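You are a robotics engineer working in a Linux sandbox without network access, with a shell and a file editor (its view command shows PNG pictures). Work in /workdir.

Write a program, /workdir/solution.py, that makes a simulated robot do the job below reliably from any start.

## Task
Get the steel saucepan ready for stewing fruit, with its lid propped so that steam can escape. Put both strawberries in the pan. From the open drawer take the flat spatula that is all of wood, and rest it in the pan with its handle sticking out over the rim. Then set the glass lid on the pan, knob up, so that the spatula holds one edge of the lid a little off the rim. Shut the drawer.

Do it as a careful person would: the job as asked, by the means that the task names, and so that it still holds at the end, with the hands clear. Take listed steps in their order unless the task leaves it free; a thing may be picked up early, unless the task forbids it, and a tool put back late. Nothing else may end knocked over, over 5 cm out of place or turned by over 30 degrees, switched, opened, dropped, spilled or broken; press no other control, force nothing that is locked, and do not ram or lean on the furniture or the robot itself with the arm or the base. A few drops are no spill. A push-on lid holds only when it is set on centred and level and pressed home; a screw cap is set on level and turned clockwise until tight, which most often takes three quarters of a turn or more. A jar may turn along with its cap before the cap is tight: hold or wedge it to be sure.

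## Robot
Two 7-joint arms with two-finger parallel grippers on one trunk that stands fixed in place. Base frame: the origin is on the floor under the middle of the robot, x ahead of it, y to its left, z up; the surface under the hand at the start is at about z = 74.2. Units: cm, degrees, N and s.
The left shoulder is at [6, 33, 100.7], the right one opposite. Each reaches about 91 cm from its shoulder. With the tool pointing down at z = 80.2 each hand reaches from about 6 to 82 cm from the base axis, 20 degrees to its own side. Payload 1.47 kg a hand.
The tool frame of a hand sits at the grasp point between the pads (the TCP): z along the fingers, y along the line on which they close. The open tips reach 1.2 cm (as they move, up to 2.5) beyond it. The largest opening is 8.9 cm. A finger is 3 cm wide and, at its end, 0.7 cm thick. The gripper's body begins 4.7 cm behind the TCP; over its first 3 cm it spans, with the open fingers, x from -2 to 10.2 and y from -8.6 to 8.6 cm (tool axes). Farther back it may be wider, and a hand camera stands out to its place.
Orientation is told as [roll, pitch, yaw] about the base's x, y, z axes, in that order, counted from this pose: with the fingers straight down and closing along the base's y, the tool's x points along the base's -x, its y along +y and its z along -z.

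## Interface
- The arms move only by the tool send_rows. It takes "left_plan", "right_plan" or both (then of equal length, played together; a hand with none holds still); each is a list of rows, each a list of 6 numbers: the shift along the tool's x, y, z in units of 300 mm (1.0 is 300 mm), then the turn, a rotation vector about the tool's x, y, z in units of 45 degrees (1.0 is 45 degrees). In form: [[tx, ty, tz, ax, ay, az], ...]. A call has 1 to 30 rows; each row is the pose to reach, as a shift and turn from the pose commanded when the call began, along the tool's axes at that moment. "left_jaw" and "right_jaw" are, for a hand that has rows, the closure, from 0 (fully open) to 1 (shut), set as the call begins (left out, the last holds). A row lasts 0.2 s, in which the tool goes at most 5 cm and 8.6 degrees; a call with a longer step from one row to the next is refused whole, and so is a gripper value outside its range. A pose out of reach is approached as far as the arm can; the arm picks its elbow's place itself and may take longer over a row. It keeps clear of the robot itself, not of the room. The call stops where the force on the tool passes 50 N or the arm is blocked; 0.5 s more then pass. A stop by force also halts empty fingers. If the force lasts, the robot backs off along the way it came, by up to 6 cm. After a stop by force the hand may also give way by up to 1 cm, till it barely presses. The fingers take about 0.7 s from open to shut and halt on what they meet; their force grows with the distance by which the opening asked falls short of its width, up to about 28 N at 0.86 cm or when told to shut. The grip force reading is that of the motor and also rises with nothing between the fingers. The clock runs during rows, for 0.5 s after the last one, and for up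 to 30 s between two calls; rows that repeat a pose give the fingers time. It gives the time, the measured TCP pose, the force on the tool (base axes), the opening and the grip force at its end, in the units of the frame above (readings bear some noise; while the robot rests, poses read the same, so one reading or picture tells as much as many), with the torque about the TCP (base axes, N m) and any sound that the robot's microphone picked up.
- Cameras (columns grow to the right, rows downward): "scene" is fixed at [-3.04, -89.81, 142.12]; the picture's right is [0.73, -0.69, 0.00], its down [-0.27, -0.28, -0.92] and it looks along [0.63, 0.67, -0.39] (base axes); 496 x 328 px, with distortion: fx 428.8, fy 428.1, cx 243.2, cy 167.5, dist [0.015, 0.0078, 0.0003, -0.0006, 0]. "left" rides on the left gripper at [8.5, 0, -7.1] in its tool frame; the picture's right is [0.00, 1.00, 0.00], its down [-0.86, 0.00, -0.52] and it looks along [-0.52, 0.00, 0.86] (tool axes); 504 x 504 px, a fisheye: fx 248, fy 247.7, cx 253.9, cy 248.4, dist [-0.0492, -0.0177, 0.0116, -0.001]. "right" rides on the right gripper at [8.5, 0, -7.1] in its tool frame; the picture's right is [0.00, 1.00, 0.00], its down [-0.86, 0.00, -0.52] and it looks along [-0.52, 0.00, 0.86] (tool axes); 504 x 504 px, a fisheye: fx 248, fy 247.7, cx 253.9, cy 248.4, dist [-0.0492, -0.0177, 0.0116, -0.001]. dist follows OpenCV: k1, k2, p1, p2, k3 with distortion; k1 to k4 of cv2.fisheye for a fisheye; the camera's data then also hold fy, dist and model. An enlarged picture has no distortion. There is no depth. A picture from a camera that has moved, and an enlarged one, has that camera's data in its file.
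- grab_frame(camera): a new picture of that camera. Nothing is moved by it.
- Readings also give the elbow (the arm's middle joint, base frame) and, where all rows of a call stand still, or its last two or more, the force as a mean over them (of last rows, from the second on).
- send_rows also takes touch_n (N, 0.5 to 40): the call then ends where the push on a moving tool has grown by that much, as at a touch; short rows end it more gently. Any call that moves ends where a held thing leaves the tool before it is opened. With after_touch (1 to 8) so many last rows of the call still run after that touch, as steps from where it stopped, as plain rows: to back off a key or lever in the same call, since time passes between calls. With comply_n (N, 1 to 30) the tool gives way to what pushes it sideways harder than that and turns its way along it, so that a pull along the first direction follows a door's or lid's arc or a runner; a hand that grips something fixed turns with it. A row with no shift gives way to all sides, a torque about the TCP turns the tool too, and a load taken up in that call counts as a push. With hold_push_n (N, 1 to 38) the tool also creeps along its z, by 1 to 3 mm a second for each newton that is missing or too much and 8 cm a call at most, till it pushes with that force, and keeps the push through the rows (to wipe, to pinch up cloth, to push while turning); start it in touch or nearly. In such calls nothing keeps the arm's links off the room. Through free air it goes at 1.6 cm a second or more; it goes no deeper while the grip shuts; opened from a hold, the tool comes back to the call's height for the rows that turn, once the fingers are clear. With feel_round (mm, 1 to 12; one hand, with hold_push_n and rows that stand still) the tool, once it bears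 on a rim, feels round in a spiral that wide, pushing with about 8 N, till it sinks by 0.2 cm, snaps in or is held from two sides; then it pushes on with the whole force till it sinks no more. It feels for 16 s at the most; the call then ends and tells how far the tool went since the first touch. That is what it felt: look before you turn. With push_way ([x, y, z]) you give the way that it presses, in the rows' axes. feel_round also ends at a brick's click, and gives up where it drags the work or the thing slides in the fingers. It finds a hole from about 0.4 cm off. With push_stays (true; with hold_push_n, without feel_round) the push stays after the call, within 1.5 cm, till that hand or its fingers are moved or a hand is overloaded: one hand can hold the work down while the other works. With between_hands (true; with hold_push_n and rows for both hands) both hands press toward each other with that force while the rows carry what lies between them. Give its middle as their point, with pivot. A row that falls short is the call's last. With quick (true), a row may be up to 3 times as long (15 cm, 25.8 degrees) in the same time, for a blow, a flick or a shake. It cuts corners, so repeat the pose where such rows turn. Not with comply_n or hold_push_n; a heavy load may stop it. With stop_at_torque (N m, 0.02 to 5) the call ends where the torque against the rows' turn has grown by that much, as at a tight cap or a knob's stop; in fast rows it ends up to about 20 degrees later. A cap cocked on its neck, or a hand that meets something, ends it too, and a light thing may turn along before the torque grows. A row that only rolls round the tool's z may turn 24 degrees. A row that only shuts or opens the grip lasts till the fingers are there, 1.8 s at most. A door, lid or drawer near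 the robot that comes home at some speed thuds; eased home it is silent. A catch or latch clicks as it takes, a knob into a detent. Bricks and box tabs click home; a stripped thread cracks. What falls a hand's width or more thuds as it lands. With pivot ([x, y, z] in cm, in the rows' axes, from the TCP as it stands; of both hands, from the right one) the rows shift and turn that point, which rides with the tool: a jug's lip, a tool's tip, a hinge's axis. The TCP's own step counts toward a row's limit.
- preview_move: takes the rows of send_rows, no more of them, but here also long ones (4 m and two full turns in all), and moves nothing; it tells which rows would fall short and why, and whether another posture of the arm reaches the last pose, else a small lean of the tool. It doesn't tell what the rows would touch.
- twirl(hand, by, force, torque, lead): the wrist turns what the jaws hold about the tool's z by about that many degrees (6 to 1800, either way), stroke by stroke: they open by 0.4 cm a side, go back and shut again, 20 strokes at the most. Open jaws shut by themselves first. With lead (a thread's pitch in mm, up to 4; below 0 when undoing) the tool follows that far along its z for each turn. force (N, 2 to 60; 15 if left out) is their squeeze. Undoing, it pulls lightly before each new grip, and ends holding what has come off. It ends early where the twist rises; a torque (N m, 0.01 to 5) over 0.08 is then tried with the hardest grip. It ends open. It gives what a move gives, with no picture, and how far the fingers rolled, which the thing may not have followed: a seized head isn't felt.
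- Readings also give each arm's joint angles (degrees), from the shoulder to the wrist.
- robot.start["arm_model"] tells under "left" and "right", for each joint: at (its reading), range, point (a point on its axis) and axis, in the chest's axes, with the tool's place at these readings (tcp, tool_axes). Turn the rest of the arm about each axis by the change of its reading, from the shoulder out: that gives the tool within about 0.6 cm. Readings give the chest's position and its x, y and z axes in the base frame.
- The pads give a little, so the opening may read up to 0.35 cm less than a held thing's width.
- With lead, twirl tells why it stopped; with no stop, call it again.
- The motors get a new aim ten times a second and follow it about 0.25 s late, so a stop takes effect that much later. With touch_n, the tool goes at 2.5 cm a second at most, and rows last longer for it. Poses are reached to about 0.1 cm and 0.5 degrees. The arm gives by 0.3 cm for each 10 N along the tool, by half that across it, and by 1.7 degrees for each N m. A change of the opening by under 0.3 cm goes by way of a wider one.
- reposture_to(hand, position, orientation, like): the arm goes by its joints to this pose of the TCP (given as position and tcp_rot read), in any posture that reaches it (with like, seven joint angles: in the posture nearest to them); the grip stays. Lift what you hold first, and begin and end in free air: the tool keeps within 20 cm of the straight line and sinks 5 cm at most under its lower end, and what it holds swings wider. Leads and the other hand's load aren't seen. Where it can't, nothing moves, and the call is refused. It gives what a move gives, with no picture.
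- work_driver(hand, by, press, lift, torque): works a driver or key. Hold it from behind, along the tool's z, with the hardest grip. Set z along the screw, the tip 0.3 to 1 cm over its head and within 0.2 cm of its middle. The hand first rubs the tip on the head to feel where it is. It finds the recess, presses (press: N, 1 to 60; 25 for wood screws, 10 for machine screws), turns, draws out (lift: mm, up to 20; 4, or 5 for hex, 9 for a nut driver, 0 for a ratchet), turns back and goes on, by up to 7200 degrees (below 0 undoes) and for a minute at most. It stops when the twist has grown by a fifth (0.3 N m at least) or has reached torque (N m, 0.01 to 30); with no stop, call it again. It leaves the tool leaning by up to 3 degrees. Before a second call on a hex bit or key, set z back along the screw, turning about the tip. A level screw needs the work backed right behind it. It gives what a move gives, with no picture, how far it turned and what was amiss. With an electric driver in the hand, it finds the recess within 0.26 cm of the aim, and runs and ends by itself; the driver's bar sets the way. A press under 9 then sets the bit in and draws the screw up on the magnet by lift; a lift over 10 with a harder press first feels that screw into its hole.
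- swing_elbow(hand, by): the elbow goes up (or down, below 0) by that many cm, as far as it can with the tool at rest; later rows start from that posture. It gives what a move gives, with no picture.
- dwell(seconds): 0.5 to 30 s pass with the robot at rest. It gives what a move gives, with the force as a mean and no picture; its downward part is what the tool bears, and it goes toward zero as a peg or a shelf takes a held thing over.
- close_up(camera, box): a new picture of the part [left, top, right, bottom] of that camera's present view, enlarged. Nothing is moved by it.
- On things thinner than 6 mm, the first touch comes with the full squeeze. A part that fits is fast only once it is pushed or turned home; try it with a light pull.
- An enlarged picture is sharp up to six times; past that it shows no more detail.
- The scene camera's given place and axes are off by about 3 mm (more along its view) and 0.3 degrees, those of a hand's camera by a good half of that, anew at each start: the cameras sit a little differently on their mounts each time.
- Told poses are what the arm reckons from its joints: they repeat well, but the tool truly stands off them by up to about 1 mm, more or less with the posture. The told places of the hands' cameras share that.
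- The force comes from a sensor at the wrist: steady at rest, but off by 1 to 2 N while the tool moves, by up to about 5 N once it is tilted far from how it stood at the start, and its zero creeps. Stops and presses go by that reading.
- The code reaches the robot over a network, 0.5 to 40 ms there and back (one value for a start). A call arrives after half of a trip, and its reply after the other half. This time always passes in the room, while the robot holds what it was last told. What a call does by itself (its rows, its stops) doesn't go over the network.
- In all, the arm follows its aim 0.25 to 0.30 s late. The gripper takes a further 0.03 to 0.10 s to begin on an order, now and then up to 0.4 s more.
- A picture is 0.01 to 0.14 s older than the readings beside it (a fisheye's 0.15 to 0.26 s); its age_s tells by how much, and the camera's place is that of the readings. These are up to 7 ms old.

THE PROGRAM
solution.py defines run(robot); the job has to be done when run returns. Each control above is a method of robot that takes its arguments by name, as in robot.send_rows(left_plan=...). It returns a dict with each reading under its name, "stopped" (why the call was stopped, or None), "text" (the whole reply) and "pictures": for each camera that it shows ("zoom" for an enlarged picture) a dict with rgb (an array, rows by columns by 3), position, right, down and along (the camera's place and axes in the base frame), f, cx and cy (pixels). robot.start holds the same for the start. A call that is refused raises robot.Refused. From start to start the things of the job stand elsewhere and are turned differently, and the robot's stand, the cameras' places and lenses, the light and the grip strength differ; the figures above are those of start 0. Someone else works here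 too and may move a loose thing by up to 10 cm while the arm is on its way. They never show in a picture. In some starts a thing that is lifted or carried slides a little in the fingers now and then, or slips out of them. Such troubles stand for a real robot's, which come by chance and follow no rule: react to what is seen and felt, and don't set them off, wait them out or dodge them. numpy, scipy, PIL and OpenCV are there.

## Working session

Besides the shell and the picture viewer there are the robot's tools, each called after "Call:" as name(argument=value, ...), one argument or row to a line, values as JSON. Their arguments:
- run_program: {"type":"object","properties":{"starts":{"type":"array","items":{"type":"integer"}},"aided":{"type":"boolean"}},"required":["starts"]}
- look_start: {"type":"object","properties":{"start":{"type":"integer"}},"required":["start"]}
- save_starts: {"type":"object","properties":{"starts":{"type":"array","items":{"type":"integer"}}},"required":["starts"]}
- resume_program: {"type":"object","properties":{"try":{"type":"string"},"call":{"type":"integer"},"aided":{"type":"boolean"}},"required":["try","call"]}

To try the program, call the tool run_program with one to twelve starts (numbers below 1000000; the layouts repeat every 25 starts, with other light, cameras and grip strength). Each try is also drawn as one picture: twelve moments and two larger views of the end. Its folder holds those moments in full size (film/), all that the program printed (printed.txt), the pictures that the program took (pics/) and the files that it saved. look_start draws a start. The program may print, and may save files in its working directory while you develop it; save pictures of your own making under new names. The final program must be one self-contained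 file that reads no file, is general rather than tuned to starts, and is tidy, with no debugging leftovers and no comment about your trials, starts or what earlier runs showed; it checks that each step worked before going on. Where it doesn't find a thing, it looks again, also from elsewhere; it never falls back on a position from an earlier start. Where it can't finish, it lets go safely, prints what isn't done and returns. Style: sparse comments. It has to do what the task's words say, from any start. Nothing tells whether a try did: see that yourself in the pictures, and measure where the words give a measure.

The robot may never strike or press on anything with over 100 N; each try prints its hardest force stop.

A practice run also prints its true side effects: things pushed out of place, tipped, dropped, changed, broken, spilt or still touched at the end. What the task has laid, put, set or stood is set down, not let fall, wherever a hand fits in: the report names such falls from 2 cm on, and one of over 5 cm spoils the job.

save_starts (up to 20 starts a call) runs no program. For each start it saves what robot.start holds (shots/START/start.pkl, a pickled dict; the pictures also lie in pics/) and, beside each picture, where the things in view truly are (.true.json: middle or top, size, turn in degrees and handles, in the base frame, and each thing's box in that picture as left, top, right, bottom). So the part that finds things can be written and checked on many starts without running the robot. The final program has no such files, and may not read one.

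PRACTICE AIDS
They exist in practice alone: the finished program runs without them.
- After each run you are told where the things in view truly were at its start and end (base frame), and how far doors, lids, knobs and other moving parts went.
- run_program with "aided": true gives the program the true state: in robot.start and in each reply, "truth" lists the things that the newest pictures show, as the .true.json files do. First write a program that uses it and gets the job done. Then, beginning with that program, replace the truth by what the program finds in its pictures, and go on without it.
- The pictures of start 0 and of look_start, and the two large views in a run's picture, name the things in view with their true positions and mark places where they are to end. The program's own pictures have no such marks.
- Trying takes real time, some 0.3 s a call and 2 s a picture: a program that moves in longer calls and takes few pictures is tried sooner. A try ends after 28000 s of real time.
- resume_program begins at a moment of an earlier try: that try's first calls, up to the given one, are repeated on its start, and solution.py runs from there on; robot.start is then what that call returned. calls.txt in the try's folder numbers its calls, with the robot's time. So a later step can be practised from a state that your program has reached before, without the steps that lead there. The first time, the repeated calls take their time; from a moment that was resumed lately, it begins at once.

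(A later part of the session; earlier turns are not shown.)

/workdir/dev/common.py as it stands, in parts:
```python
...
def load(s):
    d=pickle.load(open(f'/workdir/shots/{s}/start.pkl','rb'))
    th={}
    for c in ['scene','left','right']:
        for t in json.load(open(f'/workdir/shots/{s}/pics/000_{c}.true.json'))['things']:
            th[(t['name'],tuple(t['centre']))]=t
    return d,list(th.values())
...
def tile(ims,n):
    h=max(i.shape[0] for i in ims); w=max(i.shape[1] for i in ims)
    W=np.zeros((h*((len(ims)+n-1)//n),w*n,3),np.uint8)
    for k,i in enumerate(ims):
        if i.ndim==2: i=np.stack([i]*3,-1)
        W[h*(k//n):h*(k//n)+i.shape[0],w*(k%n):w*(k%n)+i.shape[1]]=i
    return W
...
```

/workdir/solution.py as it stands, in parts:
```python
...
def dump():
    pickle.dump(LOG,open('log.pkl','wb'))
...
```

View /workdir/v/a.png

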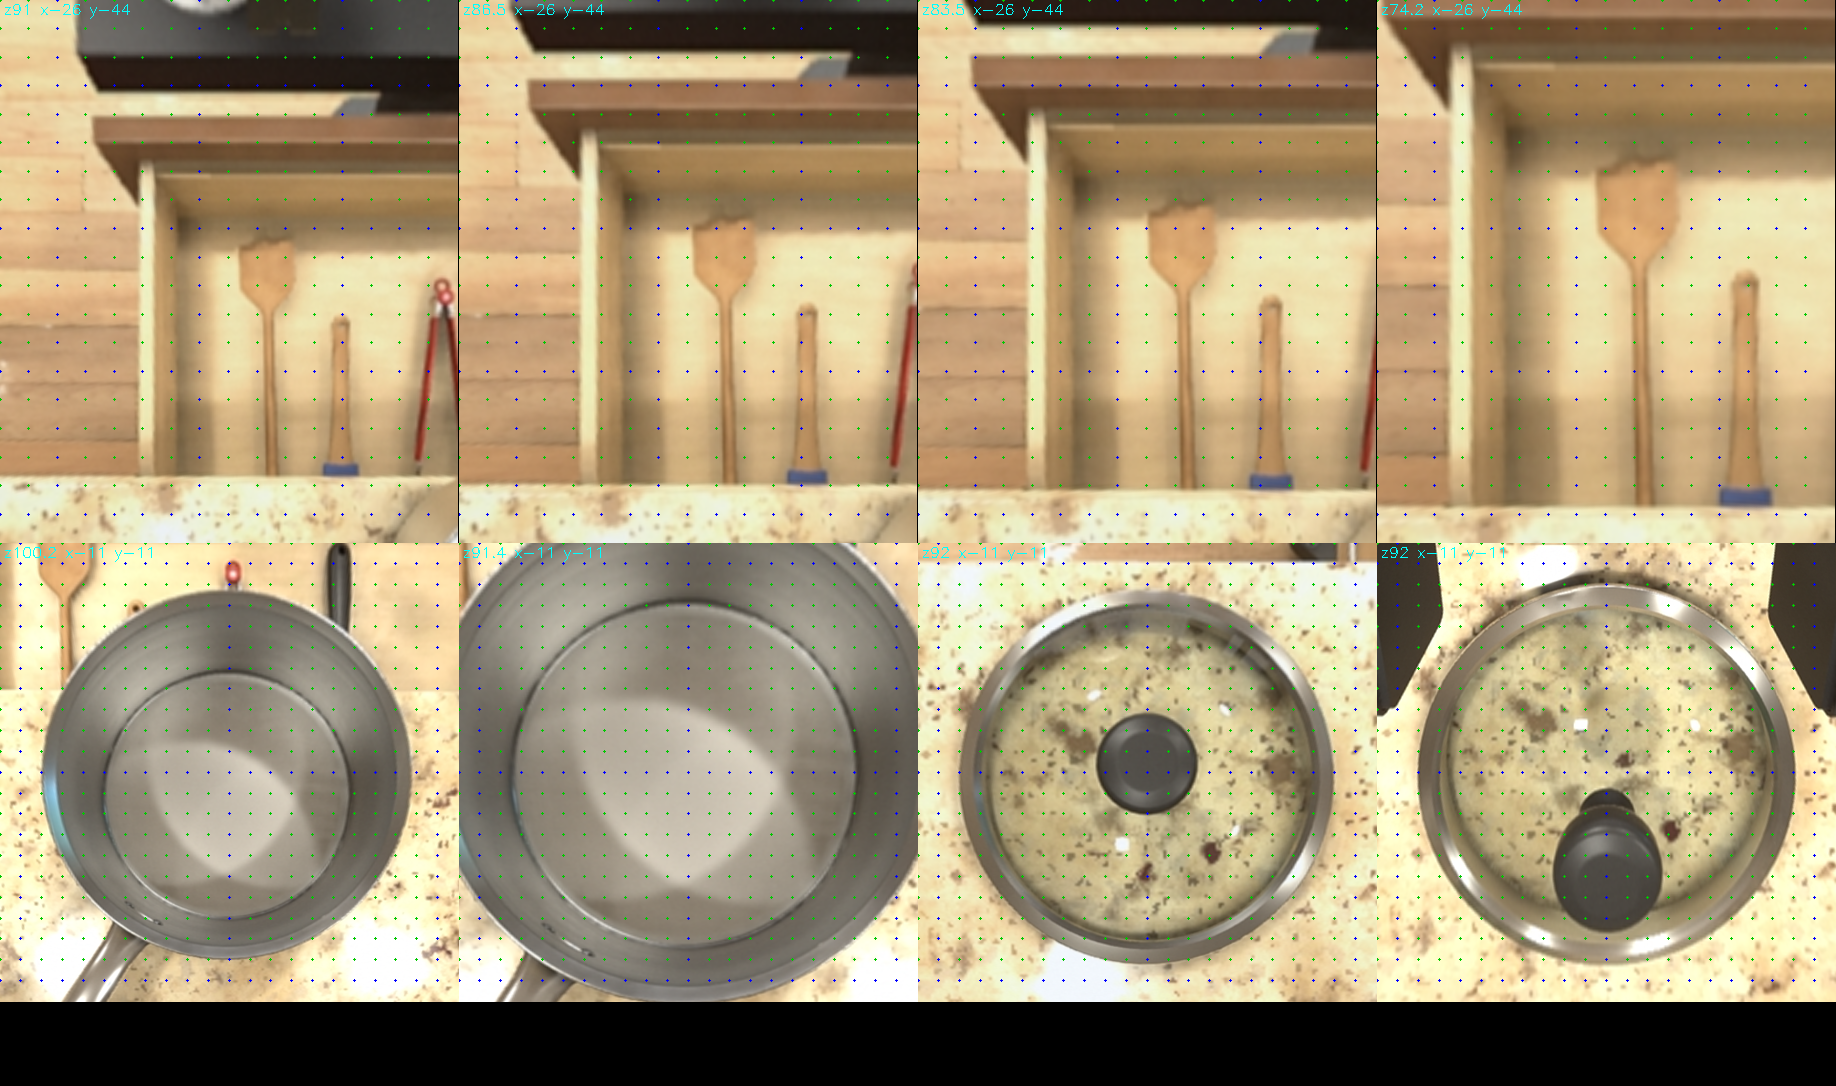

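View /workdir/v/b.png

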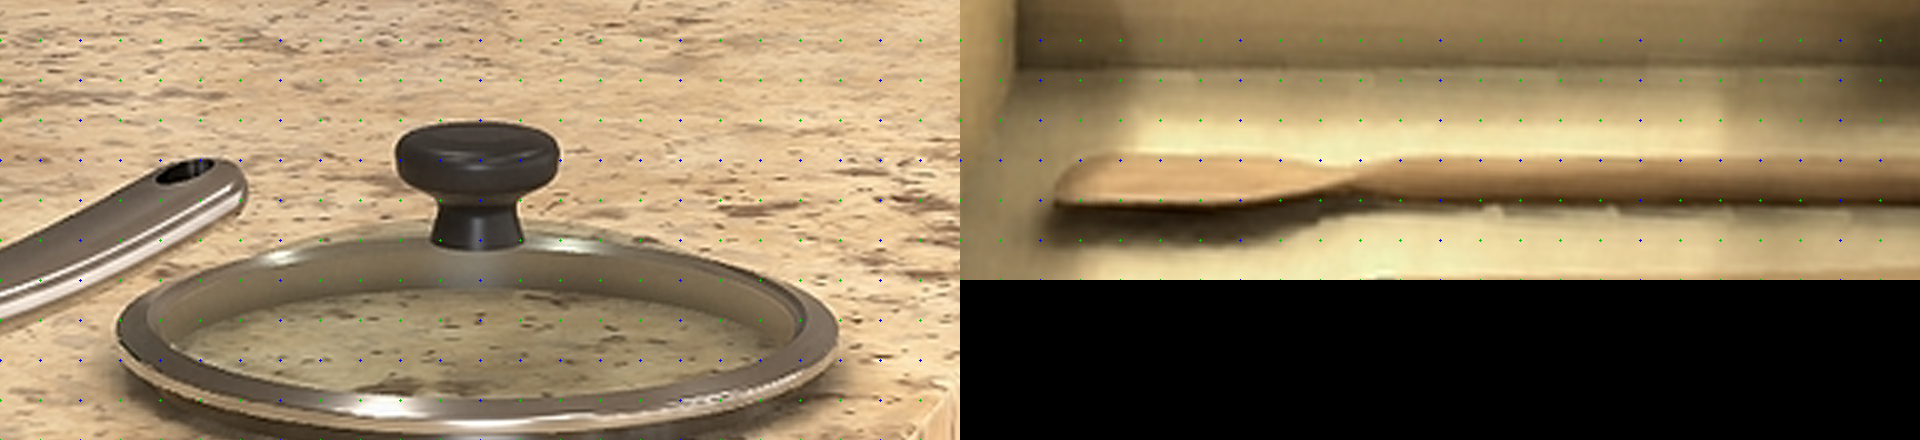

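```bash
mkdir -p /workdir/src && cd /workdir/src && cat > a_geom.py <<'E'
"""Strawberries into the saucepan, wooden spatula over its rim, lid propped on that, drawer shut.

Lengths are in cm and angles in degrees. A pose is a 4 x 4 matrix in the base frame.
"""
import cv2
import numpy as np
from scipy import ndimage
from scipy.spatial.transform import Rotation

X, Y, Z = np.eye(3)

# Kitchen
COUNTER_TOP, COUNTER_UNDERSIDE = 91.0, 86.8
DRAWER_FLOOR, DRAWER_WALL_TOP, DRAWER_FRONT_TOP = 74.2, 83.5, 86.5
DRAWER_WIDTH, FRONT_THICKNESS, FRONT_SETBACK = 80.0, 2.1, 2.2

# Things
RIM_TOP, PAN_FLOOR = COUNTER_TOP + 9.25, COUNTER_TOP + 0.4
PAN_OUTER, PAN_INNER, PAN_HANDLE_END = 8.85, 8.25, 25.5
LID_RADIUS, LID_BAND_HEIGHT, KNOB_RADIUS, KNOB_HEIGHT = 9.0, 1.0, 2.05, 5.2
BERRY_RADIUS = 1.55
SPATULA_LENGTH, SHAFT_RADIUS = 29.7, 0.55
SPATULA_OUTLINE = ((0, 0.5, 4.0, 5.5, 7.0, 8.0, 24.0, 27.5, 29.0, 29.7),
                   (2.3, 2.75, 2.8, 2.1, 0.8, 0.6, 0.6, 0.9, 0.85, 0.4))

# Robot
OPENING = 8.87
UPPER_ARM, FOREARM, FOREARM_BEND = 29.77, 35.12, 12.75
HAND_LENGTH, WRIST_OFFSET = 24.68, 7.62


class Trouble(Exception):
    """A step did not go as planned."""


# ---------------------------------------------------------------- geometry

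def norm(v):
    return np.linalg.norm(v, axis=-1)


def unit(v):
    return v / (norm(v)[..., None] + 1e-9)


def dot(a, b):
    return np.sum(a * b, axis=-1)


def vec(*parts):
    return np.stack(np.broadcast_arrays(*parts), axis=-1).astype(float)


def wrap(angle):
    return (angle + 180) % 360 - 180


def sin(angle):
    return np.sin(np.radians(angle))


def cos(angle):
    return np.cos(np.radians(angle))


def heading(azimuth):
    return vec(cos(azimuth), sin(azimuth), 0)


def azimuth_of(v):
    return np.degrees(np.arctan2(v[..., 1], v[..., 0]))


def grid(*axes):
    return [a.ravel().astype(float) for a in np.meshgrid(*axes, indexing="ij")]


def shift(v):
    v = np.asarray(v, float)
    pose = np.tile(np.eye(4), v.shape[:-1] + (1, 1))
    pose[..., :3, 3] = v
    return pose


def turn(axis, angle):
    vectors = np.radians(np.asarray(angle, float))[..., None] * axis
    pose = shift(np.zeros_like(vectors))
    pose[..., :3, :3] = Rotation.from_rotvec(vectors).as_matrix()
    return pose


def place_of(pose):
    return pose[..., :3, 3]


def apply(pose, points):
    return points @ np.swapaxes(pose[..., :3, :3], -1, -2) + pose[..., None, :3, 3]


def difference(a, b):
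    """Shift and rotation vector that lead from pose a to pose b, in a's axes."""
    step = np.linalg.inv(a) @ b
    return place_of(step), Rotation.from_matrix(step[:3, :3]).as_rotvec(degrees=True)


def interpolate(poses, step, step_angle):
    """Poses along the given way, without its first."""
    way = []
    for a, b in zip(poses, poses[1:]):
        move, twist = difference(a, b)
        count = int(max(1, np.ceil(norm(move) / step), np.ceil(norm(twist) / step_angle)))
        part = np.arange(1, count + 1) / count
        way.extend(a @ shift(part[:, None] * move) @ turn(twist, part))
    return np.array(way)


def tool_pose(place, azimuth, lean=0.0, roll=0.0):
    """Tool with its camera side toward the azimuth, the fingers leaning that way from straight down."""
    return shift(place) @ turn(Z, azimuth) @ turn(Y, -np.asarray(lean)) @ turn(X, 180 + np.asarray(roll))


def block(low, high, spacing=1.0):
    """Points on the faces of a box."""
    axes = [np.linspace(a, b, int(np.ceil((b - a) / spacing)) + 1) for a, b in zip(low, high)]
    points = vec(*grid(*axes))
    return points[(np.isclose(points, low) | np.isclose(points, high)).any(axis=1)]


def ring(radius, height, count):
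    return radius * heading(np.arange(count) * 360 / count) + height * Z


def fingertip_reach(width):
    return np.interp(width, (2.0, 3.4, 4.4, 6.0, 7.5, OPENING), (2.5, 2.45, 2.35, 2.1, 1.7, 1.2))


def hand_parts(width):
    """Surface points of the convex parts of a hand, in the tool frame."""
    half, tip = width / 2, fingertip_reach(width)
    openings = (0, 1.84, 3.43, 4.4, OPENING)
    knuckle = vec(0, np.interp(width, openings, (5.2, 6.0, 6.8, 7.2, 8.7)),
                  np.interp(width, openings, (-3.7, -4.1, -4.6, -5.0, -6.8)))
    link = np.vstack([np.linspace(vec(0, half + 1.5, tip - 4.4), knuckle, 6),
                      np.linspace(knuckle, vec(0, 5.0, knuckle[2] - 2.8), 4)])
    finger = [block((-1.5, half, tip - 4.5), (1.5, half + 0.7, tip), 1.5),
              block((-0.8, half + 0.7, tip - 5.0), (0.8, half + 1.35, tip - 1.0), 2.0),
              np.vstack([link + 0.7 * X, link - 0.7 * X])]
    around = np.arange(0, 360, 15)
    body = [vec(middle + thick * np.sign(cos(around)) * abs(cos(around)) ** 0.5,
                wide * np.sign(sin(around)) * abs(sin(around)) ** 0.5, z)
            for z, middle, thick, wide in np.linspace((-4.7, 0.3, 2.4, 5.2), (-15.5, 0, 3.8, 4.6), 10)]
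    return finger + [part * (1, -1, 1) for part in finger] + [
        np.vstack(body),
        block((-5.8, -1.7, -12.0), (-3.4, 1.7, -8.1), 1.3),
        block((7.4, -1.4, -10.0), (11.0, 1.4, -6.6), 1.8)]


def hand_points(width):
    return np.vstack(hand_parts(width))


def spatula_points():
    """Spatula frame: origin at the blade's end, x toward the handle, z off the blade's face."""
    along = np.linspace(0, SPATULA_LENGTH, 31)
    half = np.interp(along, *SPATULA_OUTLINE)
    return np.vstack([vec(along, side * half, 0) for side in (-1, 0, 1)])


def lid_points():
    """Lid frame: origin in the middle of its lowest edge, z through the knob."""
    return np.vstack([ring(LID_RADIUS, LID_BAND_HEIGHT, 48), ring(8.0, 0, 48), ring(4.0, 1.0, 16)])


def box_gap(points, low, high):
    outside = np.maximum(np.subtract(low, points), np.subtract(points, high))
    return norm(np.maximum(outside, 0)) + np.minimum(outside.max(axis=-1), 0)


def tube_gap(points, centre, inner, outer, bottom, top):
    radial = vec(norm(points[..., :2] - centre[:2]), points[..., 2])
    return box_gap(radial, (inner, bottom), (outer, top))


def rod_gap(points, a, b, radius):
    part = np.clip(dot(points - a, b - a) / dot(b - a, b - a), 0, 1)
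    return norm(points - a - part[..., None] * (b - a)) - radius


class Room:
    """Where things were last seen, and how far points are from them."""

    def __init__(self):
        self.edge = None          # x of the counter's front edge
        self.front = None         # x of the drawer front's outer face
        self.end = None           # y of the drawer front's right end
        self.pan = None
        self.pan_handle = None    # azimuth
        self.lid = None           # pose; None while it is in a hand
        self.spatula = None       # likewise
        self.berries = []
        self.clutter = None       # map of the distance to other things on the counter

    def gap(self, points):
        """Distance to the nearest thing; what things stand on counts as a little lower than it is."""
        far, sunk = 1e3, 0.6
        edge, front, right, left = self.edge, self.front, self.end, self.end + DRAWER_WIDTH
        boxes = [((edge, -far, COUNTER_UNDERSIDE), (far, far, COUNTER_TOP - sunk)),
                 ((edge + 4, -far, DRAWER_WALL_TOP + 0.5), (far, far, COUNTER_UNDERSIDE)),
                 ((front, right, 70), (front + FRONT_THICKNESS, left, DRAWER_FRONT_TOP)),
                 ((front + 1, right + 2.9, 70), (front + 3.2, left - 2.9, DRAWER_WALL_TOP)),
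                 ((front + 1, right + 2.9, 70), (far, right + 4.1, DRAWER_WALL_TOP)),
                 ((front + 1, left - 5, 70), (far, left - 2, DRAWER_WALL_TOP)),
                 ((front + 1, right + 2.9, 70), (far, left - 2.9, DRAWER_FLOOR - sunk))]
        if points[..., 2].min() > COUNTER_TOP:
            boxes = boxes[:1] + boxes[2:3]
        gaps = [box_gap(points, *box) for box in boxes]
        if self.pan is not None:
            out = heading(self.pan_handle)
            gaps.append(tube_gap(points, self.pan, PAN_INNER, PAN_OUTER, COUNTER_TOP, RIM_TOP))
            gaps.append(rod_gap(points, self.pan + 10 * out + 7.6 * Z,
                                self.pan + (PAN_HANDLE_END - 1) * out + 8.8 * Z, 1.3))
        if self.lid is not None:
            lid = place_of(self.lid)
            gaps.append(tube_gap(points, lid, -far, LID_RADIUS, lid[2] - 1, lid[2] + 2.2))
            gaps.append(tube_gap(points, lid, -far, KNOB_RADIUS, lid[2], lid[2] + 5.8))
        if self.spatula is not None:
            tip, neck, end = apply(self.spatula, vec((1.5, 5, SPATULA_LENGTH), 0, 0))
            gaps += [rod_gap(points, neck, end, 0.8), rod_gap(points, tip, neck, 2.0)]
        gaps += [norm(points - berry) - 1.7 for berry in self.berries]
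        return np.min(gaps, axis=0)

    def in_pan(self, point):
        return norm((point - self.pan)[:2]) < PAN_INNER

    def room_at(self, points):
        """Level distance to the other things on the counter."""
        return np.full(points.shape[:-1], 20.0) if self.clutter is None else self.clutter.at(points)


E
cat > c_arm.py <<'E'
# ---------------------------------------------------------------- arms

class Arm:
    def __init__(self, robot, name, room):
        self.robot, self.name, self.room = robot, name, room
        self.side = 1 if name == "left" else -1
        self.shoulder = np.add(robot.start["chest position"], robot.start["arm_model"][name]["point"][0])
        self.load = np.zeros((0, 3))
        self.read(robot.start)
        self.aim = self.pose

    def read(self, reply):
        name = self.name
        roll, pitch, yaw = reply[name + "_tcp_rot"]
        self.pose = shift(reply[name + "_position"]) @ turn(Z, yaw) @ turn(Y, pitch) @ turn(X, roll) @ turn(Y, 180)
        self.width, self.squeeze = reply[name + "_gripper_width"], reply[name + "_grip_force"]
        self.force = np.array(reply.get(name + "_mean force", reply[name + "_ft_force"]), float)
        self.joints = reply[name + "_joint angles"]

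    def bearing(self, point):
        return azimuth_of(point - self.shoulder)

    def posture(self, poses):
        """Wrist, elbow, and the turn of the last joint, with the elbow up."""
        along = poses[..., :3, 2]
        flange = place_of(poses) - HAND_LENGTH * along
        outward = unit((place_of(poses) - self.shoulder) * (1, 1, 0))
        out = unit(outward - dot(outward, along)[..., None] * along)
        wrist = flange - WRIST_OFFSET * out
        span, line = norm(wrist - self.shoulder), unit(wrist - self.shoulder)
        up = unit(Z - line[..., 2:] * line)
        angle = np.arccos(np.clip((FOREARM ** 2 + span ** 2 - UPPER_ARM ** 2) / (2 * FOREARM * span), -1, 1))
        elbow = wrist - FOREARM * (np.cos(angle)[..., None] * line - np.sin(angle)[..., None] * up)
        twist = np.degrees(np.arccos(np.clip(dot(out, poses[..., :3, 0]), -1, 1)))
        return wrist, elbow, twist

    def slack(self, poses):
        """How far within the arm's range the poses are; below zero they are outside it."""
        wrist, _, twist = self.posture(poses)
        stretch = UPPER_ARM + FOREARM - 0.7 - norm(wrist - self.shoulder)
        fold = norm((wrist - self.shoulder) * (1, 1, 0)) - 17 + np.clip(wrist[..., 2] - self.shoulder[2] - 10, 0, 8)
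        return np.minimum(np.minimum(stretch, fold), (135 - twist) / 5)

    def clearance(self, poses, points):
        """Least gap to the room of the given tool points and of the arm's links."""
        wrist, elbow, _ = self.posture(poses)
        neck = apply(poses, vec(0, 0, (-19, -HAND_LENGTH)))
        links = np.stack([wrist + part * (elbow - wrist) for part in (0, 0.2, 0.4, 0.6, 0.8)], axis=-2)
        gaps = [self.room.gap(apply(poses, points)), self.room.gap(neck) - 5.5, self.room.gap(links) - 7.5]
        return np.min([gap.min(axis=-1) for gap in gaps], axis=0)

    def cheapest(self, ways, cost, points, margin):
        """Index of the cheapest of the ways (each a few poses) that is in reach and clear, or None."""
        slack = self.slack(ways).min(axis=1)
        order = np.argsort(cost + 2 * np.clip(2.5 - slack, 0, None))
        order = order[slack[order] > 0]
        for first in range(0, len(order), 60):
            batch = order[first:first + 60]
            for stage in range(ways.shape[1]):
                if len(batch):
                    batch = batch[self.clearance(ways[batch, stage], points) > margin]
            if len(batch):
                return batch[0]
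        return None

    def rows(self, poses):
        steps = (difference(self.aim, pose) for pose in poses)
        return [np.concatenate([move / 30, twist / 45]).tolist() for move, twist in steps]

    def send(self, poses, width=None, **options):
        """Plays the poses as rows. False if the arm stopped on the way."""
        if width is not None:
            options[self.name + "_jaw"] = float(np.clip(1 - width / OPENING, 0, 1))
        for first in range(0, len(poses), 30):
            part = poses[first:first + 30]
            reply = self.robot.send_rows(**{self.name + "_plan": self.rows(part)}, **options)
            self.read(reply)
            astray = "out of reach" in reply["text"] and not self.is_at(part[-1])
            self.aim = self.pose if reply["stopped"] or astray else part[-1]
            if reply["stopped"]:
                return False
        return True

    def is_at(self, pose, distance=0.35, angle=1.5):
        move, twist = difference(self.pose, pose)
        return norm(move) < distance and norm(twist) < angle

    def move(self, *poses, speed=20.0, width=None):
        way = interpolate([self.aim, *poses], speed / 5, min(8.0, 3 + speed / 4))
        if not self.send(way, width):
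            raise Trouble(f"the {self.name} arm was stopped on its way")
        if not self.is_at(poses[-1], 1.0, 4.0):
            raise Trouble(f"the {self.name} arm did not reach its goal")

    def feel(self, pose, force, speed=2.0):
        """Creeps toward the pose. True if something was touched."""
        return not self.send(interpolate([self.aim, pose], speed / 5, 2.0), touch_n=force)

    def grip(self, width, rows=1):
        self.send([self.aim] * rows, width)

    def can_follow(self, poses):
        reply = self.robot.preview_move(**{self.name + "_plan": self.rows(poses)})
        return "fall short" not in reply["text"]

    def routes(self, goal):
        """Ways to the goal, the most direct first."""
        def aside(pose, height, back):
            rise = max(0, height - pose[2, 3])
            return shift(rise * Z - back * heading(self.bearing(place_of(pose)))) @ pose

        yield [goal]
        top = max(self.aim[2, 3], goal[2, 3])
        options = vec(*grid((0, 3, 6, 10, 15, 22), (0, 5, 12), (0, 5, 12)))
        for rise, back_first, back_last in sorted(options, key=sum):
            yield [aside(self.aim, top + rise, back_first), aside(goal, top + rise, back_last), goal]

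    def travel(self, goal, width=None):
        """Goes to the goal round whatever stands in the way."""
        points = np.vstack([hand_points(max(self.width, width or 0)), self.load])
        ends = np.array([self.aim, goal])
        end_gaps, end_slack = self.clearance(ends, points), min(0, self.slack(ends).min())
        for margin in (2.5, 1.2):
            for route in self.routes(goal):
                way = interpolate([self.aim, *route], 1.5, 5.0)
                if self.slack(way).min() < end_slack - 0.3:
                    continue
                from_ends = norm(place_of(way)[:, None] - place_of(ends))
                needed = np.minimum(margin, (end_gaps - 0.4 + 0.15 * from_ends).min(axis=1))
                if (self.clearance(way, points) > needed).all() and self.can_follow(route):
                    return self.move(*route, speed=14.0 if len(self.load) else 22.0, width=width)
        raise Trouble(f"no free way for the {self.name} arm")

    def face_forward(self):
        """Rolls the wrist to the middle of its range, which brings the camera to the far side."""
        axis = self.robot.start["arm_model"][self.name]["axis"][6]
        angle = -self.joints[6] * np.sign(axis[2])
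        here = shift(place_of(self.aim))
        steps = [here @ turn(Z, part * angle) @ np.linalg.inv(here) @ self.aim for part in (0, 0.5, 1)]
        self.send(interpolate(steps, 4.0, 8.0), width=0.5)

    def park(self):
        goal = tool_pose(vec(40, 46 * self.side, 118), 20 * self.side, 10)
        if not self.is_at(goal, 2.0, 5.0):
            self.travel(goal)

    def look(self):
        picture = self.robot.grab_frame(camera=self.name)["pictures"][self.name]
        return View(picture, [apply(self.pose, part) for part in hand_parts(self.width)[:7]])

    def look_at(self, point, swing=0.0):
        """Takes a picture from above and a little short of a point on the counter."""
        azimuth = self.bearing(point) + swing
        for back in np.arange(13, 60, 2.0):
            pose = tool_pose(vec(point[0], point[1], COUNTER_TOP + 22) - back * heading(azimuth), azimuth, 38)
            if self.slack(pose) > 1.5:
                break
        else:
            pose = tool_pose(vec(point[0], point[1], COUNTER_TOP + 22) - 4 * heading(azimuth), azimuth, 10)
        self.travel(pose)
        return self.look()


E
cat > d_plan.py <<'E'
# ---------------------------------------------------------------- plans

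def backed_off(poses, distances, slant=0.5):
    """The poses drawn back by each distance, between straight up (slant 0) and along the tool (1)."""
    way = unit((1 - slant) * Z - slant * poses[..., :3, 2])
    return np.stack([shift(distance * way) @ poses for distance in distances], axis=-3)


def lowest_tip(poses, width):
    corners = vec(*grid((-1.5, 1.5), (-width / 2 - 0.7, width / 2 + 0.7), [fingertip_reach(width)]))
    return apply(poses, corners)[..., 2].min(axis=-1)


def plan_berry_grasp(arm, berry, axis):
    """Grasp pose and opening, across the berry's long axis as far as reach and neighbours allow."""
    swing, lean = grid(np.arange(-90, 91, 7.5), np.arange(0, 56, 5))
    azimuth = arm.bearing(berry) + swing
    poses = tool_pose(berry, azimuth, lean) @ shift(vec(lean / 70, 0, 0))
    too_deep = berry[2] - BERRY_RADIUS + 0.3 - lowest_tip(poses, 3.2)
    poses = poses @ shift(vec(0, 0, -too_deep / cos(lean)))
    outline = vec(*grid((-3, 0, 3), (-7.5, -3.5, 3.5, 7.5), [-3]))
    crowding = np.clip(1.5 - arm.room.room_at(apply(poses, outline)), 0, 4).sum(axis=1)
    cost = 14 * sin(azimuth - axis) ** 2 + abs(lean - 10) / 8 + abs(swing) * (1 + lean / 15) / 45 + crowding
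    for width, margin in ((5.6, 0.8), (4.8, 0.4), (4.2, 0.0)):
        best = arm.cheapest(backed_off(poses, (0, 2, 4.5, 8), 0.8), cost, hand_points(width), margin)
        if best is not None:
            return poses[best], width
    return None


def blade_overlap(offset, azimuth):
    """How far a berry, at this offset from the pan's middle, is in the way of a spatula's blade."""
    beyond = -dot(offset, heading(azimuth))
    beside = abs(dot(offset, heading(azimuth + 90)))
    return np.clip(np.minimum(beyond - 0.6, 4.7 - beside), 0, None)


def plan_berry_release(arm, held, width, handle_azimuth):
    """Poses from the release of a berry, as low in the pan as the hand gets, back out of the pan."""
    pan = arm.room.pan
    swing, lean, ahead, beside, fall = grid(np.arange(-90, 91, 15), np.arange(0, 51, 5), np.arange(-6, 5.1, 1),
                                            (-0.7, 0, 0.7), (0, 0.5, 1, 1.4, 1.8, 2.2, 2.6, 3, 3.5, 4.1))
    azimuth = arm.bearing(pan) + swing
    offset = ahead[:, None] * heading(azimuth) + beside[:, None] * heading(azimuth + 90)
    spot = pan * (1, 1, 0) + offset + vec(0, 0, PAN_FLOOR + BERRY_RADIUS + fall)
    cost = (5 * fall + 12 * np.clip(fall - 1.2, 0, None) + 2.5 * blade_overlap(offset, handle_azimuth)
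            - 0.4 * dot(offset, heading(handle_azimuth)) + abs(swing) * (1 + lean / 15) / 60 + abs(lean - 12) / 20)
    for other in arm.room.berries:
        cost += 12 * np.clip(3.7 - norm((spot - other)[:, :2]), 0, None)
    ways = backed_off(tool_pose(spot, azimuth, lean) @ shift(-held), (0, 1.5, 3, 5, 7.5, 11), 0.3)
    ways[:, -1] = shift(-fall[:, None] * Z) @ ways[:, -1]
    points = np.vstack([hand_points(width), held + 1.5 * np.array([X, -X, Z, unit(Z - X)])])
    best = arm.cheapest(ways, cost, points, 0.45)
    return None if best is None else (ways[best], fall[best])


def spatula_grips():
    """Tool poses in the spatula's frame, with their place along it, their lean and their roll."""
    along, facing, lean, roll = grid(np.arange(9, 28.1, 1), (180, 0), np.arange(0, 51, 5), (0, -7, 7, -14, 14))
    grips = turn(X, roll) @ tool_pose(vec(along, 0, 0), facing, lean) @ shift(vec(np.minimum(lean / 15, 1.1), 0, 0))
    too_deep = 0.05 - SHAFT_RADIUS - lowest_tip(grips, 1.2)
    return grips @ shift(vec(0, 0, too_deep / grips[:, 2, 2])), along, lean, roll


def resting_spatula(pan, azimuth, tip_radius=6.9):
    """Pose of the spatula with its blade on the pan's floor and its handle over the rim at the azimuth."""
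    run, rise = tip_radius + PAN_INNER + 0.1, RIM_TOP - PAN_FLOOR - 0.2
    slope = np.degrees(np.arctan2(rise, run) + SHAFT_RADIUS / np.hypot(rise, run))
    tip = vec(pan[0], pan[1], PAN_FLOOR + 0.2) - np.asarray(tip_radius)[..., None] * heading(azimuth)
    return shift(tip) @ turn(Z, azimuth) @ turn(Y, -slope)


def spatula_ways(arm, grip):
    """For each azimuth of the handle: tool poses from the rest in the pan back to above it, and a cost."""
    room = arm.room
    azimuth = np.arange(0, 360, 10.0)
    rest = resting_spatula(room.pan, azimuth)
    on_rim = shift(17.5 * X)
    stages = [shift(rise * Z + out * heading(azimuth)) @ rest @ on_rim @ turn(Y, level) @ np.linalg.inv(on_rim) @ grip
              for rise, out, level in ((0, 0, 0), (1.5, 0.3, 0), (3, 2, 10), (4.5, 3.5, 24))]
    ways = np.stack(stages, axis=1)
    cost = (arm.posture(ways[:, 0])[2] / 50) ** 2 + np.clip(30 - abs(wrap(azimuth - room.pan_handle)), 0, None) / 10
    for berry in room.berries:
        cost += 6 * blade_overlap(berry - room.pan, azimuth)
    return ways, cost


def placing_costs(arm, grips):
    """For each grip, the cost of the best way to rest the spatula in the pan with it."""
    costs = np.full(len(grips), np.inf)
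    for index, grip in enumerate(grips):
        if not 13.5 < (place_of(grip) + 2 * grip[:3, 2])[0] < 21.3:
            ways, cost = spatula_ways(arm, grip)
            slack = arm.slack(ways).min(axis=1)
            costs[index] = np.where(slack > 0.5, cost + 2 * np.clip(2.5 - slack, 0, None), np.inf).min()
    return costs


def plan_spatula_rest(arm, grip):
    ways, cost = spatula_ways(arm, grip)
    best = arm.cheapest(ways, cost, hand_points(3.0), 0.5)
    return None if best is None else (ways[best], cost[best])


def grip_costs(along, lean, roll):
    return abs(roll) / 3 + lean / 12 + np.clip(along - 23, 0, None) / 2 + abs(along - 13) / 15


def plan_spatula_grasp(arm, spatula, detour=12.0):
    """A grip that can be taken where the spatula lies; if possible, one that also serves for placing it."""
    grips, along, lean, roll = spatula_grips()
    cost = grip_costs(along, lean, roll) + np.minimum(placing_costs(arm, grips), detour)
    ways = backed_off(spatula @ grips, (0.3, 2, 4, 7, 10), 0.6)
    for margin in (0.85, 0.45):
        best = arm.cheapest(ways, cost, hand_points(2.8), margin)
        if best is not None:
            return grips[best], cost[best]
    return None


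def plan_drawer_exit(arm, grip):
    """Way on which the held spatula leaves the drawer: lift, draw back, raise the near end, slip out."""
    room = arm.room
    ends = apply(arm.aim @ np.linalg.inv(grip), vec((0, SPATULA_LENGTH), 0, 0))
    near, far = ends[np.argsort(ends[:, 0])]
    hinge = unit(np.cross(Z, far - near))
    points = np.vstack([hand_points(arm.width), arm.load])
    beside = np.clip(room.end + 12.5 - arm.aim[1, 3], 0, 3) * Y
    best, best_score = None, 0.3
    for back, lift, pitch in zip(*grid((-2, 0, 2, 4, 7, 10), (4, 6, 7.5), (0, 14, 20, 26, 34))):
        lifted = backed_off(arm.aim, [2.5], 0.3)[0]
        drawn = shift(3.5 * Z - back * X + beside) @ arm.aim
        raised = shift(far + lift * Z - back * X + beside) @ turn(hinge, pitch) @ shift(-far) @ arm.aim
        excess = max(0, apply(raised, points)[:, 0].max() - room.edge + 2.5)
        freed = shift(-excess * X + Z) @ raised
        out = shift((COUNTER_TOP + 3.5 - apply(freed, points)[:, 2].min()) * Z) @ freed
        route = [lifted, drawn, raised, freed, out]
        way = interpolate(route, 1.5, 4.0)
        if arm.slack(way).min() > 0:
            gaps = np.minimum(arm.clearance(way, points), 2.5)
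            score = gaps.min() + 0.5 * (gaps.mean() - 2) - pitch / 200
            if gaps.min() > 0.4 and score > best_score:
                best, best_score = route, score
    return best


def plan_spatula_regrip(arm, grip):
    """Tool pose that lays the spatula on bare counter where it can be taken with a better grip."""
    room = arm.room
    grips, along, lean, roll = spatula_grips()
    grips, cost = grips[roll == 0], grip_costs(along, lean, roll)[roll == 0]
    cost = cost + placing_costs(arm, grips)
    depth, y, swing = grid(np.arange(5, 26, 2), np.arange(-70, 71, 2), np.arange(-60, 61, 10))
    middle = vec(room.edge + depth, y, COUNTER_TOP + SHAFT_RADIUS)
    spots = shift(middle) @ turn(Z, arm.bearing(middle) + 180 + swing) @ shift(-13 * X)
    outline = apply(spots, spatula_points()[::2])
    free = np.minimum(room.room_at(outline), room.level_gap(outline)).min(axis=1)
    spots, spot_cost = spots[free > 2], (abs(swing) / 10 + np.clip(6 - free, 0, None) + abs(depth - 12) / 8)[free > 2]
    for index in np.argsort(cost)[:40]:
        if np.isfinite(cost[index]) and len(spots):
            ways = np.concatenate([backed_off(spots @ g, (0.6, 7), 0.5) for g in (grip, grips[index])], axis=1)
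            best = arm.cheapest(ways, spot_cost, hand_points(4.0), 0.7)
            if best is not None:
                return spots[best] @ grip
    return None


def lid_grip(azimuth, lean):
    """Tool pose on the knob, in the lid's frame."""
    grip = tool_pose(KNOB_HEIGHT * Z, azimuth, lean)
    too_deep = 3.3 - lowest_tip(grip, 2 * KNOB_RADIUS)
    return grip @ shift(vec(0, 0, -np.minimum(too_deep / cos(lean), 1.15)))


def propped_lid(pan, azimuth):
    """Pose of the lid on the rim and on a spatula whose handle leaves the pan at the azimuth."""
    return (shift(vec(pan[0], pan[1], RIM_TOP + 0.2) + 0.25 * heading(azimuth))
            @ turn(heading(azimuth - 90), 7.0))


def plan_lid_rest(arm, grip, target):
    """Tool poses from the lid's rest at the target back to above it."""
    swing = np.arange(-60, 61, 10.0)
    spin = arm.bearing(place_of(target)) + swing - azimuth_of(grip[:3, 0])
    ways = backed_off(target @ turn(Z, spin) @ grip, (0, 2, 5), 0)
    best = arm.cheapest(ways, abs(swing) / 20, hand_points(6.0), 1.0)
    return None if best is None else ways[best]


def plan_lid_grasp(arm, lid, target):
    """The most upright grip on the knob with which the lid can be both taken and set at the target."""
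    swing = np.arange(-60, 61, 10.0)
    azimuth = arm.bearing(place_of(lid)) + swing - azimuth_of(lid[:3, 0])
    for spare in (1.5, 0.3):
        for lean in np.arange(10, 66, 5.0):
            rest = plan_lid_rest(arm, lid_grip(0, lean), target)
            grips = lid_grip(azimuth, lean)
            ways = np.concatenate([backed_off(lid @ grips, (0, 7), 0.7), backed_off(lid @ grips, [4], 0)], axis=1)
            best = arm.cheapest(ways, abs(swing) / 20, hand_points(6.5), 1.0)
            if rest is not None and best is not None and arm.slack(np.vstack([rest, ways[best]])).min() > spare:
                return grips[best]
    return None


E
python3 - <<'E'
s=open('/workdir/src/a_geom.py').read()
s=s.replace('''    def in_pan(self''','''    def level_gap(self, points):
        """Distance to the pan, its handle and the lid, as seen from above."""
        flat, pan, out = points * (1, 1, 0), self.pan * (1, 1, 0), heading(self.pan_handle)
        gaps = [norm(flat - pan) - PAN_OUTER, rod_gap(flat, pan, pan + PAN_HANDLE_END * out, 1.3)]
        if self.lid is not None:
            gaps.append(norm(flat - place_of(self.lid) * (1, 1, 0)) - LID_RADIUS)
        return np.min(gaps, axis=0)

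    def in_pan(self''')
open('/workdir/src/a_geom.py','w').write(s)
E
cat > /workdir/dev/trace.py <<'E'


# ---- development tracing (not part of the final program)
import pickle as _pickle, time as _time, traceback as _tb, sys as _sys
class _Trace:
    def __init__(s, robot):
        s.r=robot; s.start=robot.start; s.Refused=robot.Refused; s.pics=[]; s.f=open('trace.txt','w'); s.n=0
        s.truth=robot.start.get('truth'); s.last={}; s.reply=robot.start
        for c,p in robot.start.get('pictures',{}).items(): s.keep(c,p,robot.start,'start')
    def keep(s,c,p,r,who):
        q=dict(p); q['rgb']=cv2.imencode('.png',p['rgb'])[1]
        st={k:v for k,v in s.reply.items() if k.endswith(('_position','_tcp_rot','_width'))}
        s.pics.append(dict(n=s.n,cam=c,pic=q,truth=r.get('truth'),state=st,who=who))
    def note(s,*a):
        print(*a,file=s.f,flush=True)
    def __getattr__(s,name):
        fn=getattr(s.r,name)
        def call(**kw):
            who='/'.join(f.name for f in _tb.extract_stack()[:-1] if f.name not in('<module>','run','_run','call','send','main','<lambda>','attempt','<listcomp>'))[-60:]
            r=fn(**kw); s.n+=1
            if 'left_position' in r: s.reply=r
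            if r.get('truth'): s.truth=r['truth']
            for c,p in r.get('pictures',{}).items(): s.keep(c,p,r,who)
            if name=='preview_move':
                if 'short' in r['text']: s.note(s.n,who,'PREVIEW',r['text'][:200])
            elif name in('send_rows','reposture_to','dwell'):
                h=kw.get('hand') or ('left' if 'left_plan' in kw else 'right')
                ex=[l[:150] for l in r['text'].split('\n') if not l.startswith(('time_s','left_','right_','chest','left joints','right joints','stops so'))]
                s.note(s.n,'t%.0f'%r['time_s'],who,h[0],r[h+'_position'],r[h+'_tcp_rot'],'F',r[h+'_ft_force'],'w',r[h+'_gripper_width'],r[h+'_grip_force'],'j',[int(j) for j in r[h+'_joint angles']],*ex)
            else: s.note(s.n,who,name,kw.get('camera'))
            for t in r.get('truth') or []:
                if t['name'] in('strawberry','saucepan','saucepan lid','wooden spatula','centre top drawer'):
                    k=t['name']+str(t.get('size',[0,''])[1]); v=np.array(t['centre']+[t.get('yaw',0)/10,t.get('tilt',0)/10])
                    if k not in s.last or abs(v-s.last[k]).max()>0.15:
                        s.last[k]=v; s.note('        TRUE',k,t['centre'],t.get('yaw'),t.get('tilt'))
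            return r
        return call
_run=run
def run(robot):
    global print, TR
    t=TR=_Trace(robot)
    import builtins
    def print(*a,**k):
        builtins.print(*a,**k)
        if 'file' not in k: builtins.print('PRINT',*a,file=t.f,flush=True)
    try: _run(t)
    finally:
        t.note('cpu',_time.process_time()); _pickle.dump(t.pics,open('log.pkl','wb'))
E
cat > /workdir/dev/job_aided.py <<'E'
class View:
    def __init__(s,*a): pass

class Job:
    def __init__(self, robot):
        self.robot=robot; self.room=Room()
        self.left,self.right=Arm(robot,'left',self.room),Arm(robot,'right',self.room)
        self.T={}
    def true(self):
        for t in self.robot.truth: self.T[t['name']+(str(t['size'][1]) if t['name']=='strawberry' else '')]=t
        T=self.T; room=self.room
        c=T['centre top drawer']['centre']; room.front=c[0]-20.5; room.end=c[1]-39.1; room.edge=c[0]+7.3-30+T['centre top drawer']['now']
        p=T['saucepan']; room.pan_handle=p['yaw']; room.pan=vec(*p['centre'][:2],COUNTER_TOP)-8.3*heading(p['yaw'])
        return T
    def spat(self):
        t=self.true()['wooden spatula']
        return shift(np.array(t['centre'])-0.05*Z)@turn(Z,t['yaw']+180)@turn(Y,-t['tilt'])@shift(-SPATULA_LENGTH/2*X)
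    def lid(self):
        return shift(vec(*self.true()['saucepan lid']['centre'][:2],COUNTER_TOP))
    def survey(self):
        self.true(); room=self.room; room.lid=self.lid()
        for arm in (self.left,self.right):
            arm.move(shift(vec(40,30*arm.side,122)-place_of(arm.aim))@arm.aim)
        for arm in (self.right,self.left):
            arm.face_forward()
            arm.move(tool_pose(vec(52,16*arm.side,120),0,22)); arm.look()
            arm.move(tool_pose(vec(54,44*arm.side,120),0,22)); arm.look()
            if arm is self.right: arm.park()
        self.true()
    def berry(self,key,other):
        arm,room=self.left,self.room
        T=self.true(); room.berries=[np.array(T[other]['centre'])]
        for _ in range(3):
            b=vec(*T[key]['centre'][:2],COUNTER_TOP+BERRY_RADIUS)
            pose,width=plan_berry_grasp(arm,b,T[key]['yaw'])
            near,hover=backed_off(pose,(1.2,7),0.8)
            arm.travel(hover,width); arm.look(); T=self.true()
            if norm(b[:2]-T[key]['centre'][:2])<0.3: break
        arm.move(near,speed=8); arm.feel(pose,3); arm.look()
        w=4.2
        while w>2.2:
            arm.grip(w)
            if arm.squeeze>4: break
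            w-=0.15 if arm.squeeze<1 else max(0.04,(5.3-arm.squeeze)/32)
        held=(np.linalg.inv(arm.aim)@np.append(b,1))[:3]
        arm.load=held+1.7*np.array([X,-X,Z])
        arm.move(backed_off(arm.aim,[4],0.8)[0],speed=8)
        arm.look_at(room.pan); self.true()
        if arm.squeeze<1.5: raise Trouble('lost berry')
        w=arm.width+0.7
        way,fall=plan_berry_release(arm,held,w,self.right.bearing(room.pan)+180)
        print('fall',fall)
        arm.travel(way[-1]); arm.look(); arm.move(way[1],speed=7); arm.feel(way[0],2)
        arm.grip(w,2); arm.load=arm.load[:0]
        arm.move(way[-1],speed=8)
        arm.look_at(room.pan); T=self.true()
        room.berries=[np.array(T[k]['centre']) for k in (key,other)]
    def spatula(self):
        arm,room=self.right,self.room
        arm.travel(tool_pose(vec(room.edge-13,room.end+14,102),0,5),2.8); arm.look()
        for k in range(3):
            for _ in range(3):
                sp=self.spat()
                grip,cost=plan_spatula_grasp(arm,sp,12 if k==0 else 60)
                print('grip',np.round(place_of(grip),1),np.round(grip[:3,2],2),round(cost,1))
                pose=sp@grip
                deep,near,hover=backed_off(pose,(-0.4,1.2,10),0.6)
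                arm.travel(hover,2.8); arm.look()
                if norm(place_of(sp)-place_of(self.spat()))<0.3: break
            arm.move(near,speed=8)
            if arm.feel(deep,2.5,1.2): arm.move(shift(0.08*Z)@arm.aim)
            arm.grip(0,2)
            grip=np.linalg.inv(sp)@arm.aim
            arm.load=apply(np.linalg.inv(grip),spatula_points())
            if sp[2,3]<85: arm.move(*plan_drawer_exit(arm,grip),speed=9)
            else: arm.move(backed_off(arm.aim,[4],0.3)[0],speed=8)
            arm.look(); self.true()
            if arm.width<0.5: raise Trouble('lost spatula')
            plan=plan_spatula_rest(arm,grip)
            if plan is not None and (plan[1]<12 or k>0):
                way=plan[0]; print('rest cost',plan[1])
                arm.travel(way[-1]); arm.look(); arm.move(way[2],way[1],speed=7); arm.feel(shift(-1.0*Z)@way[0],1.5,1.2)
                arm.grip(3.0,2); arm.load=arm.load[:0]
                arm.move(backed_off(arm.aim,[5],1)[0],speed=8)
                room.spatula=self.spat()
                arm.look_at(room.pan); room.spatula=self.spat()
                return
            pose=plan_spatula_regrip(arm,grip)
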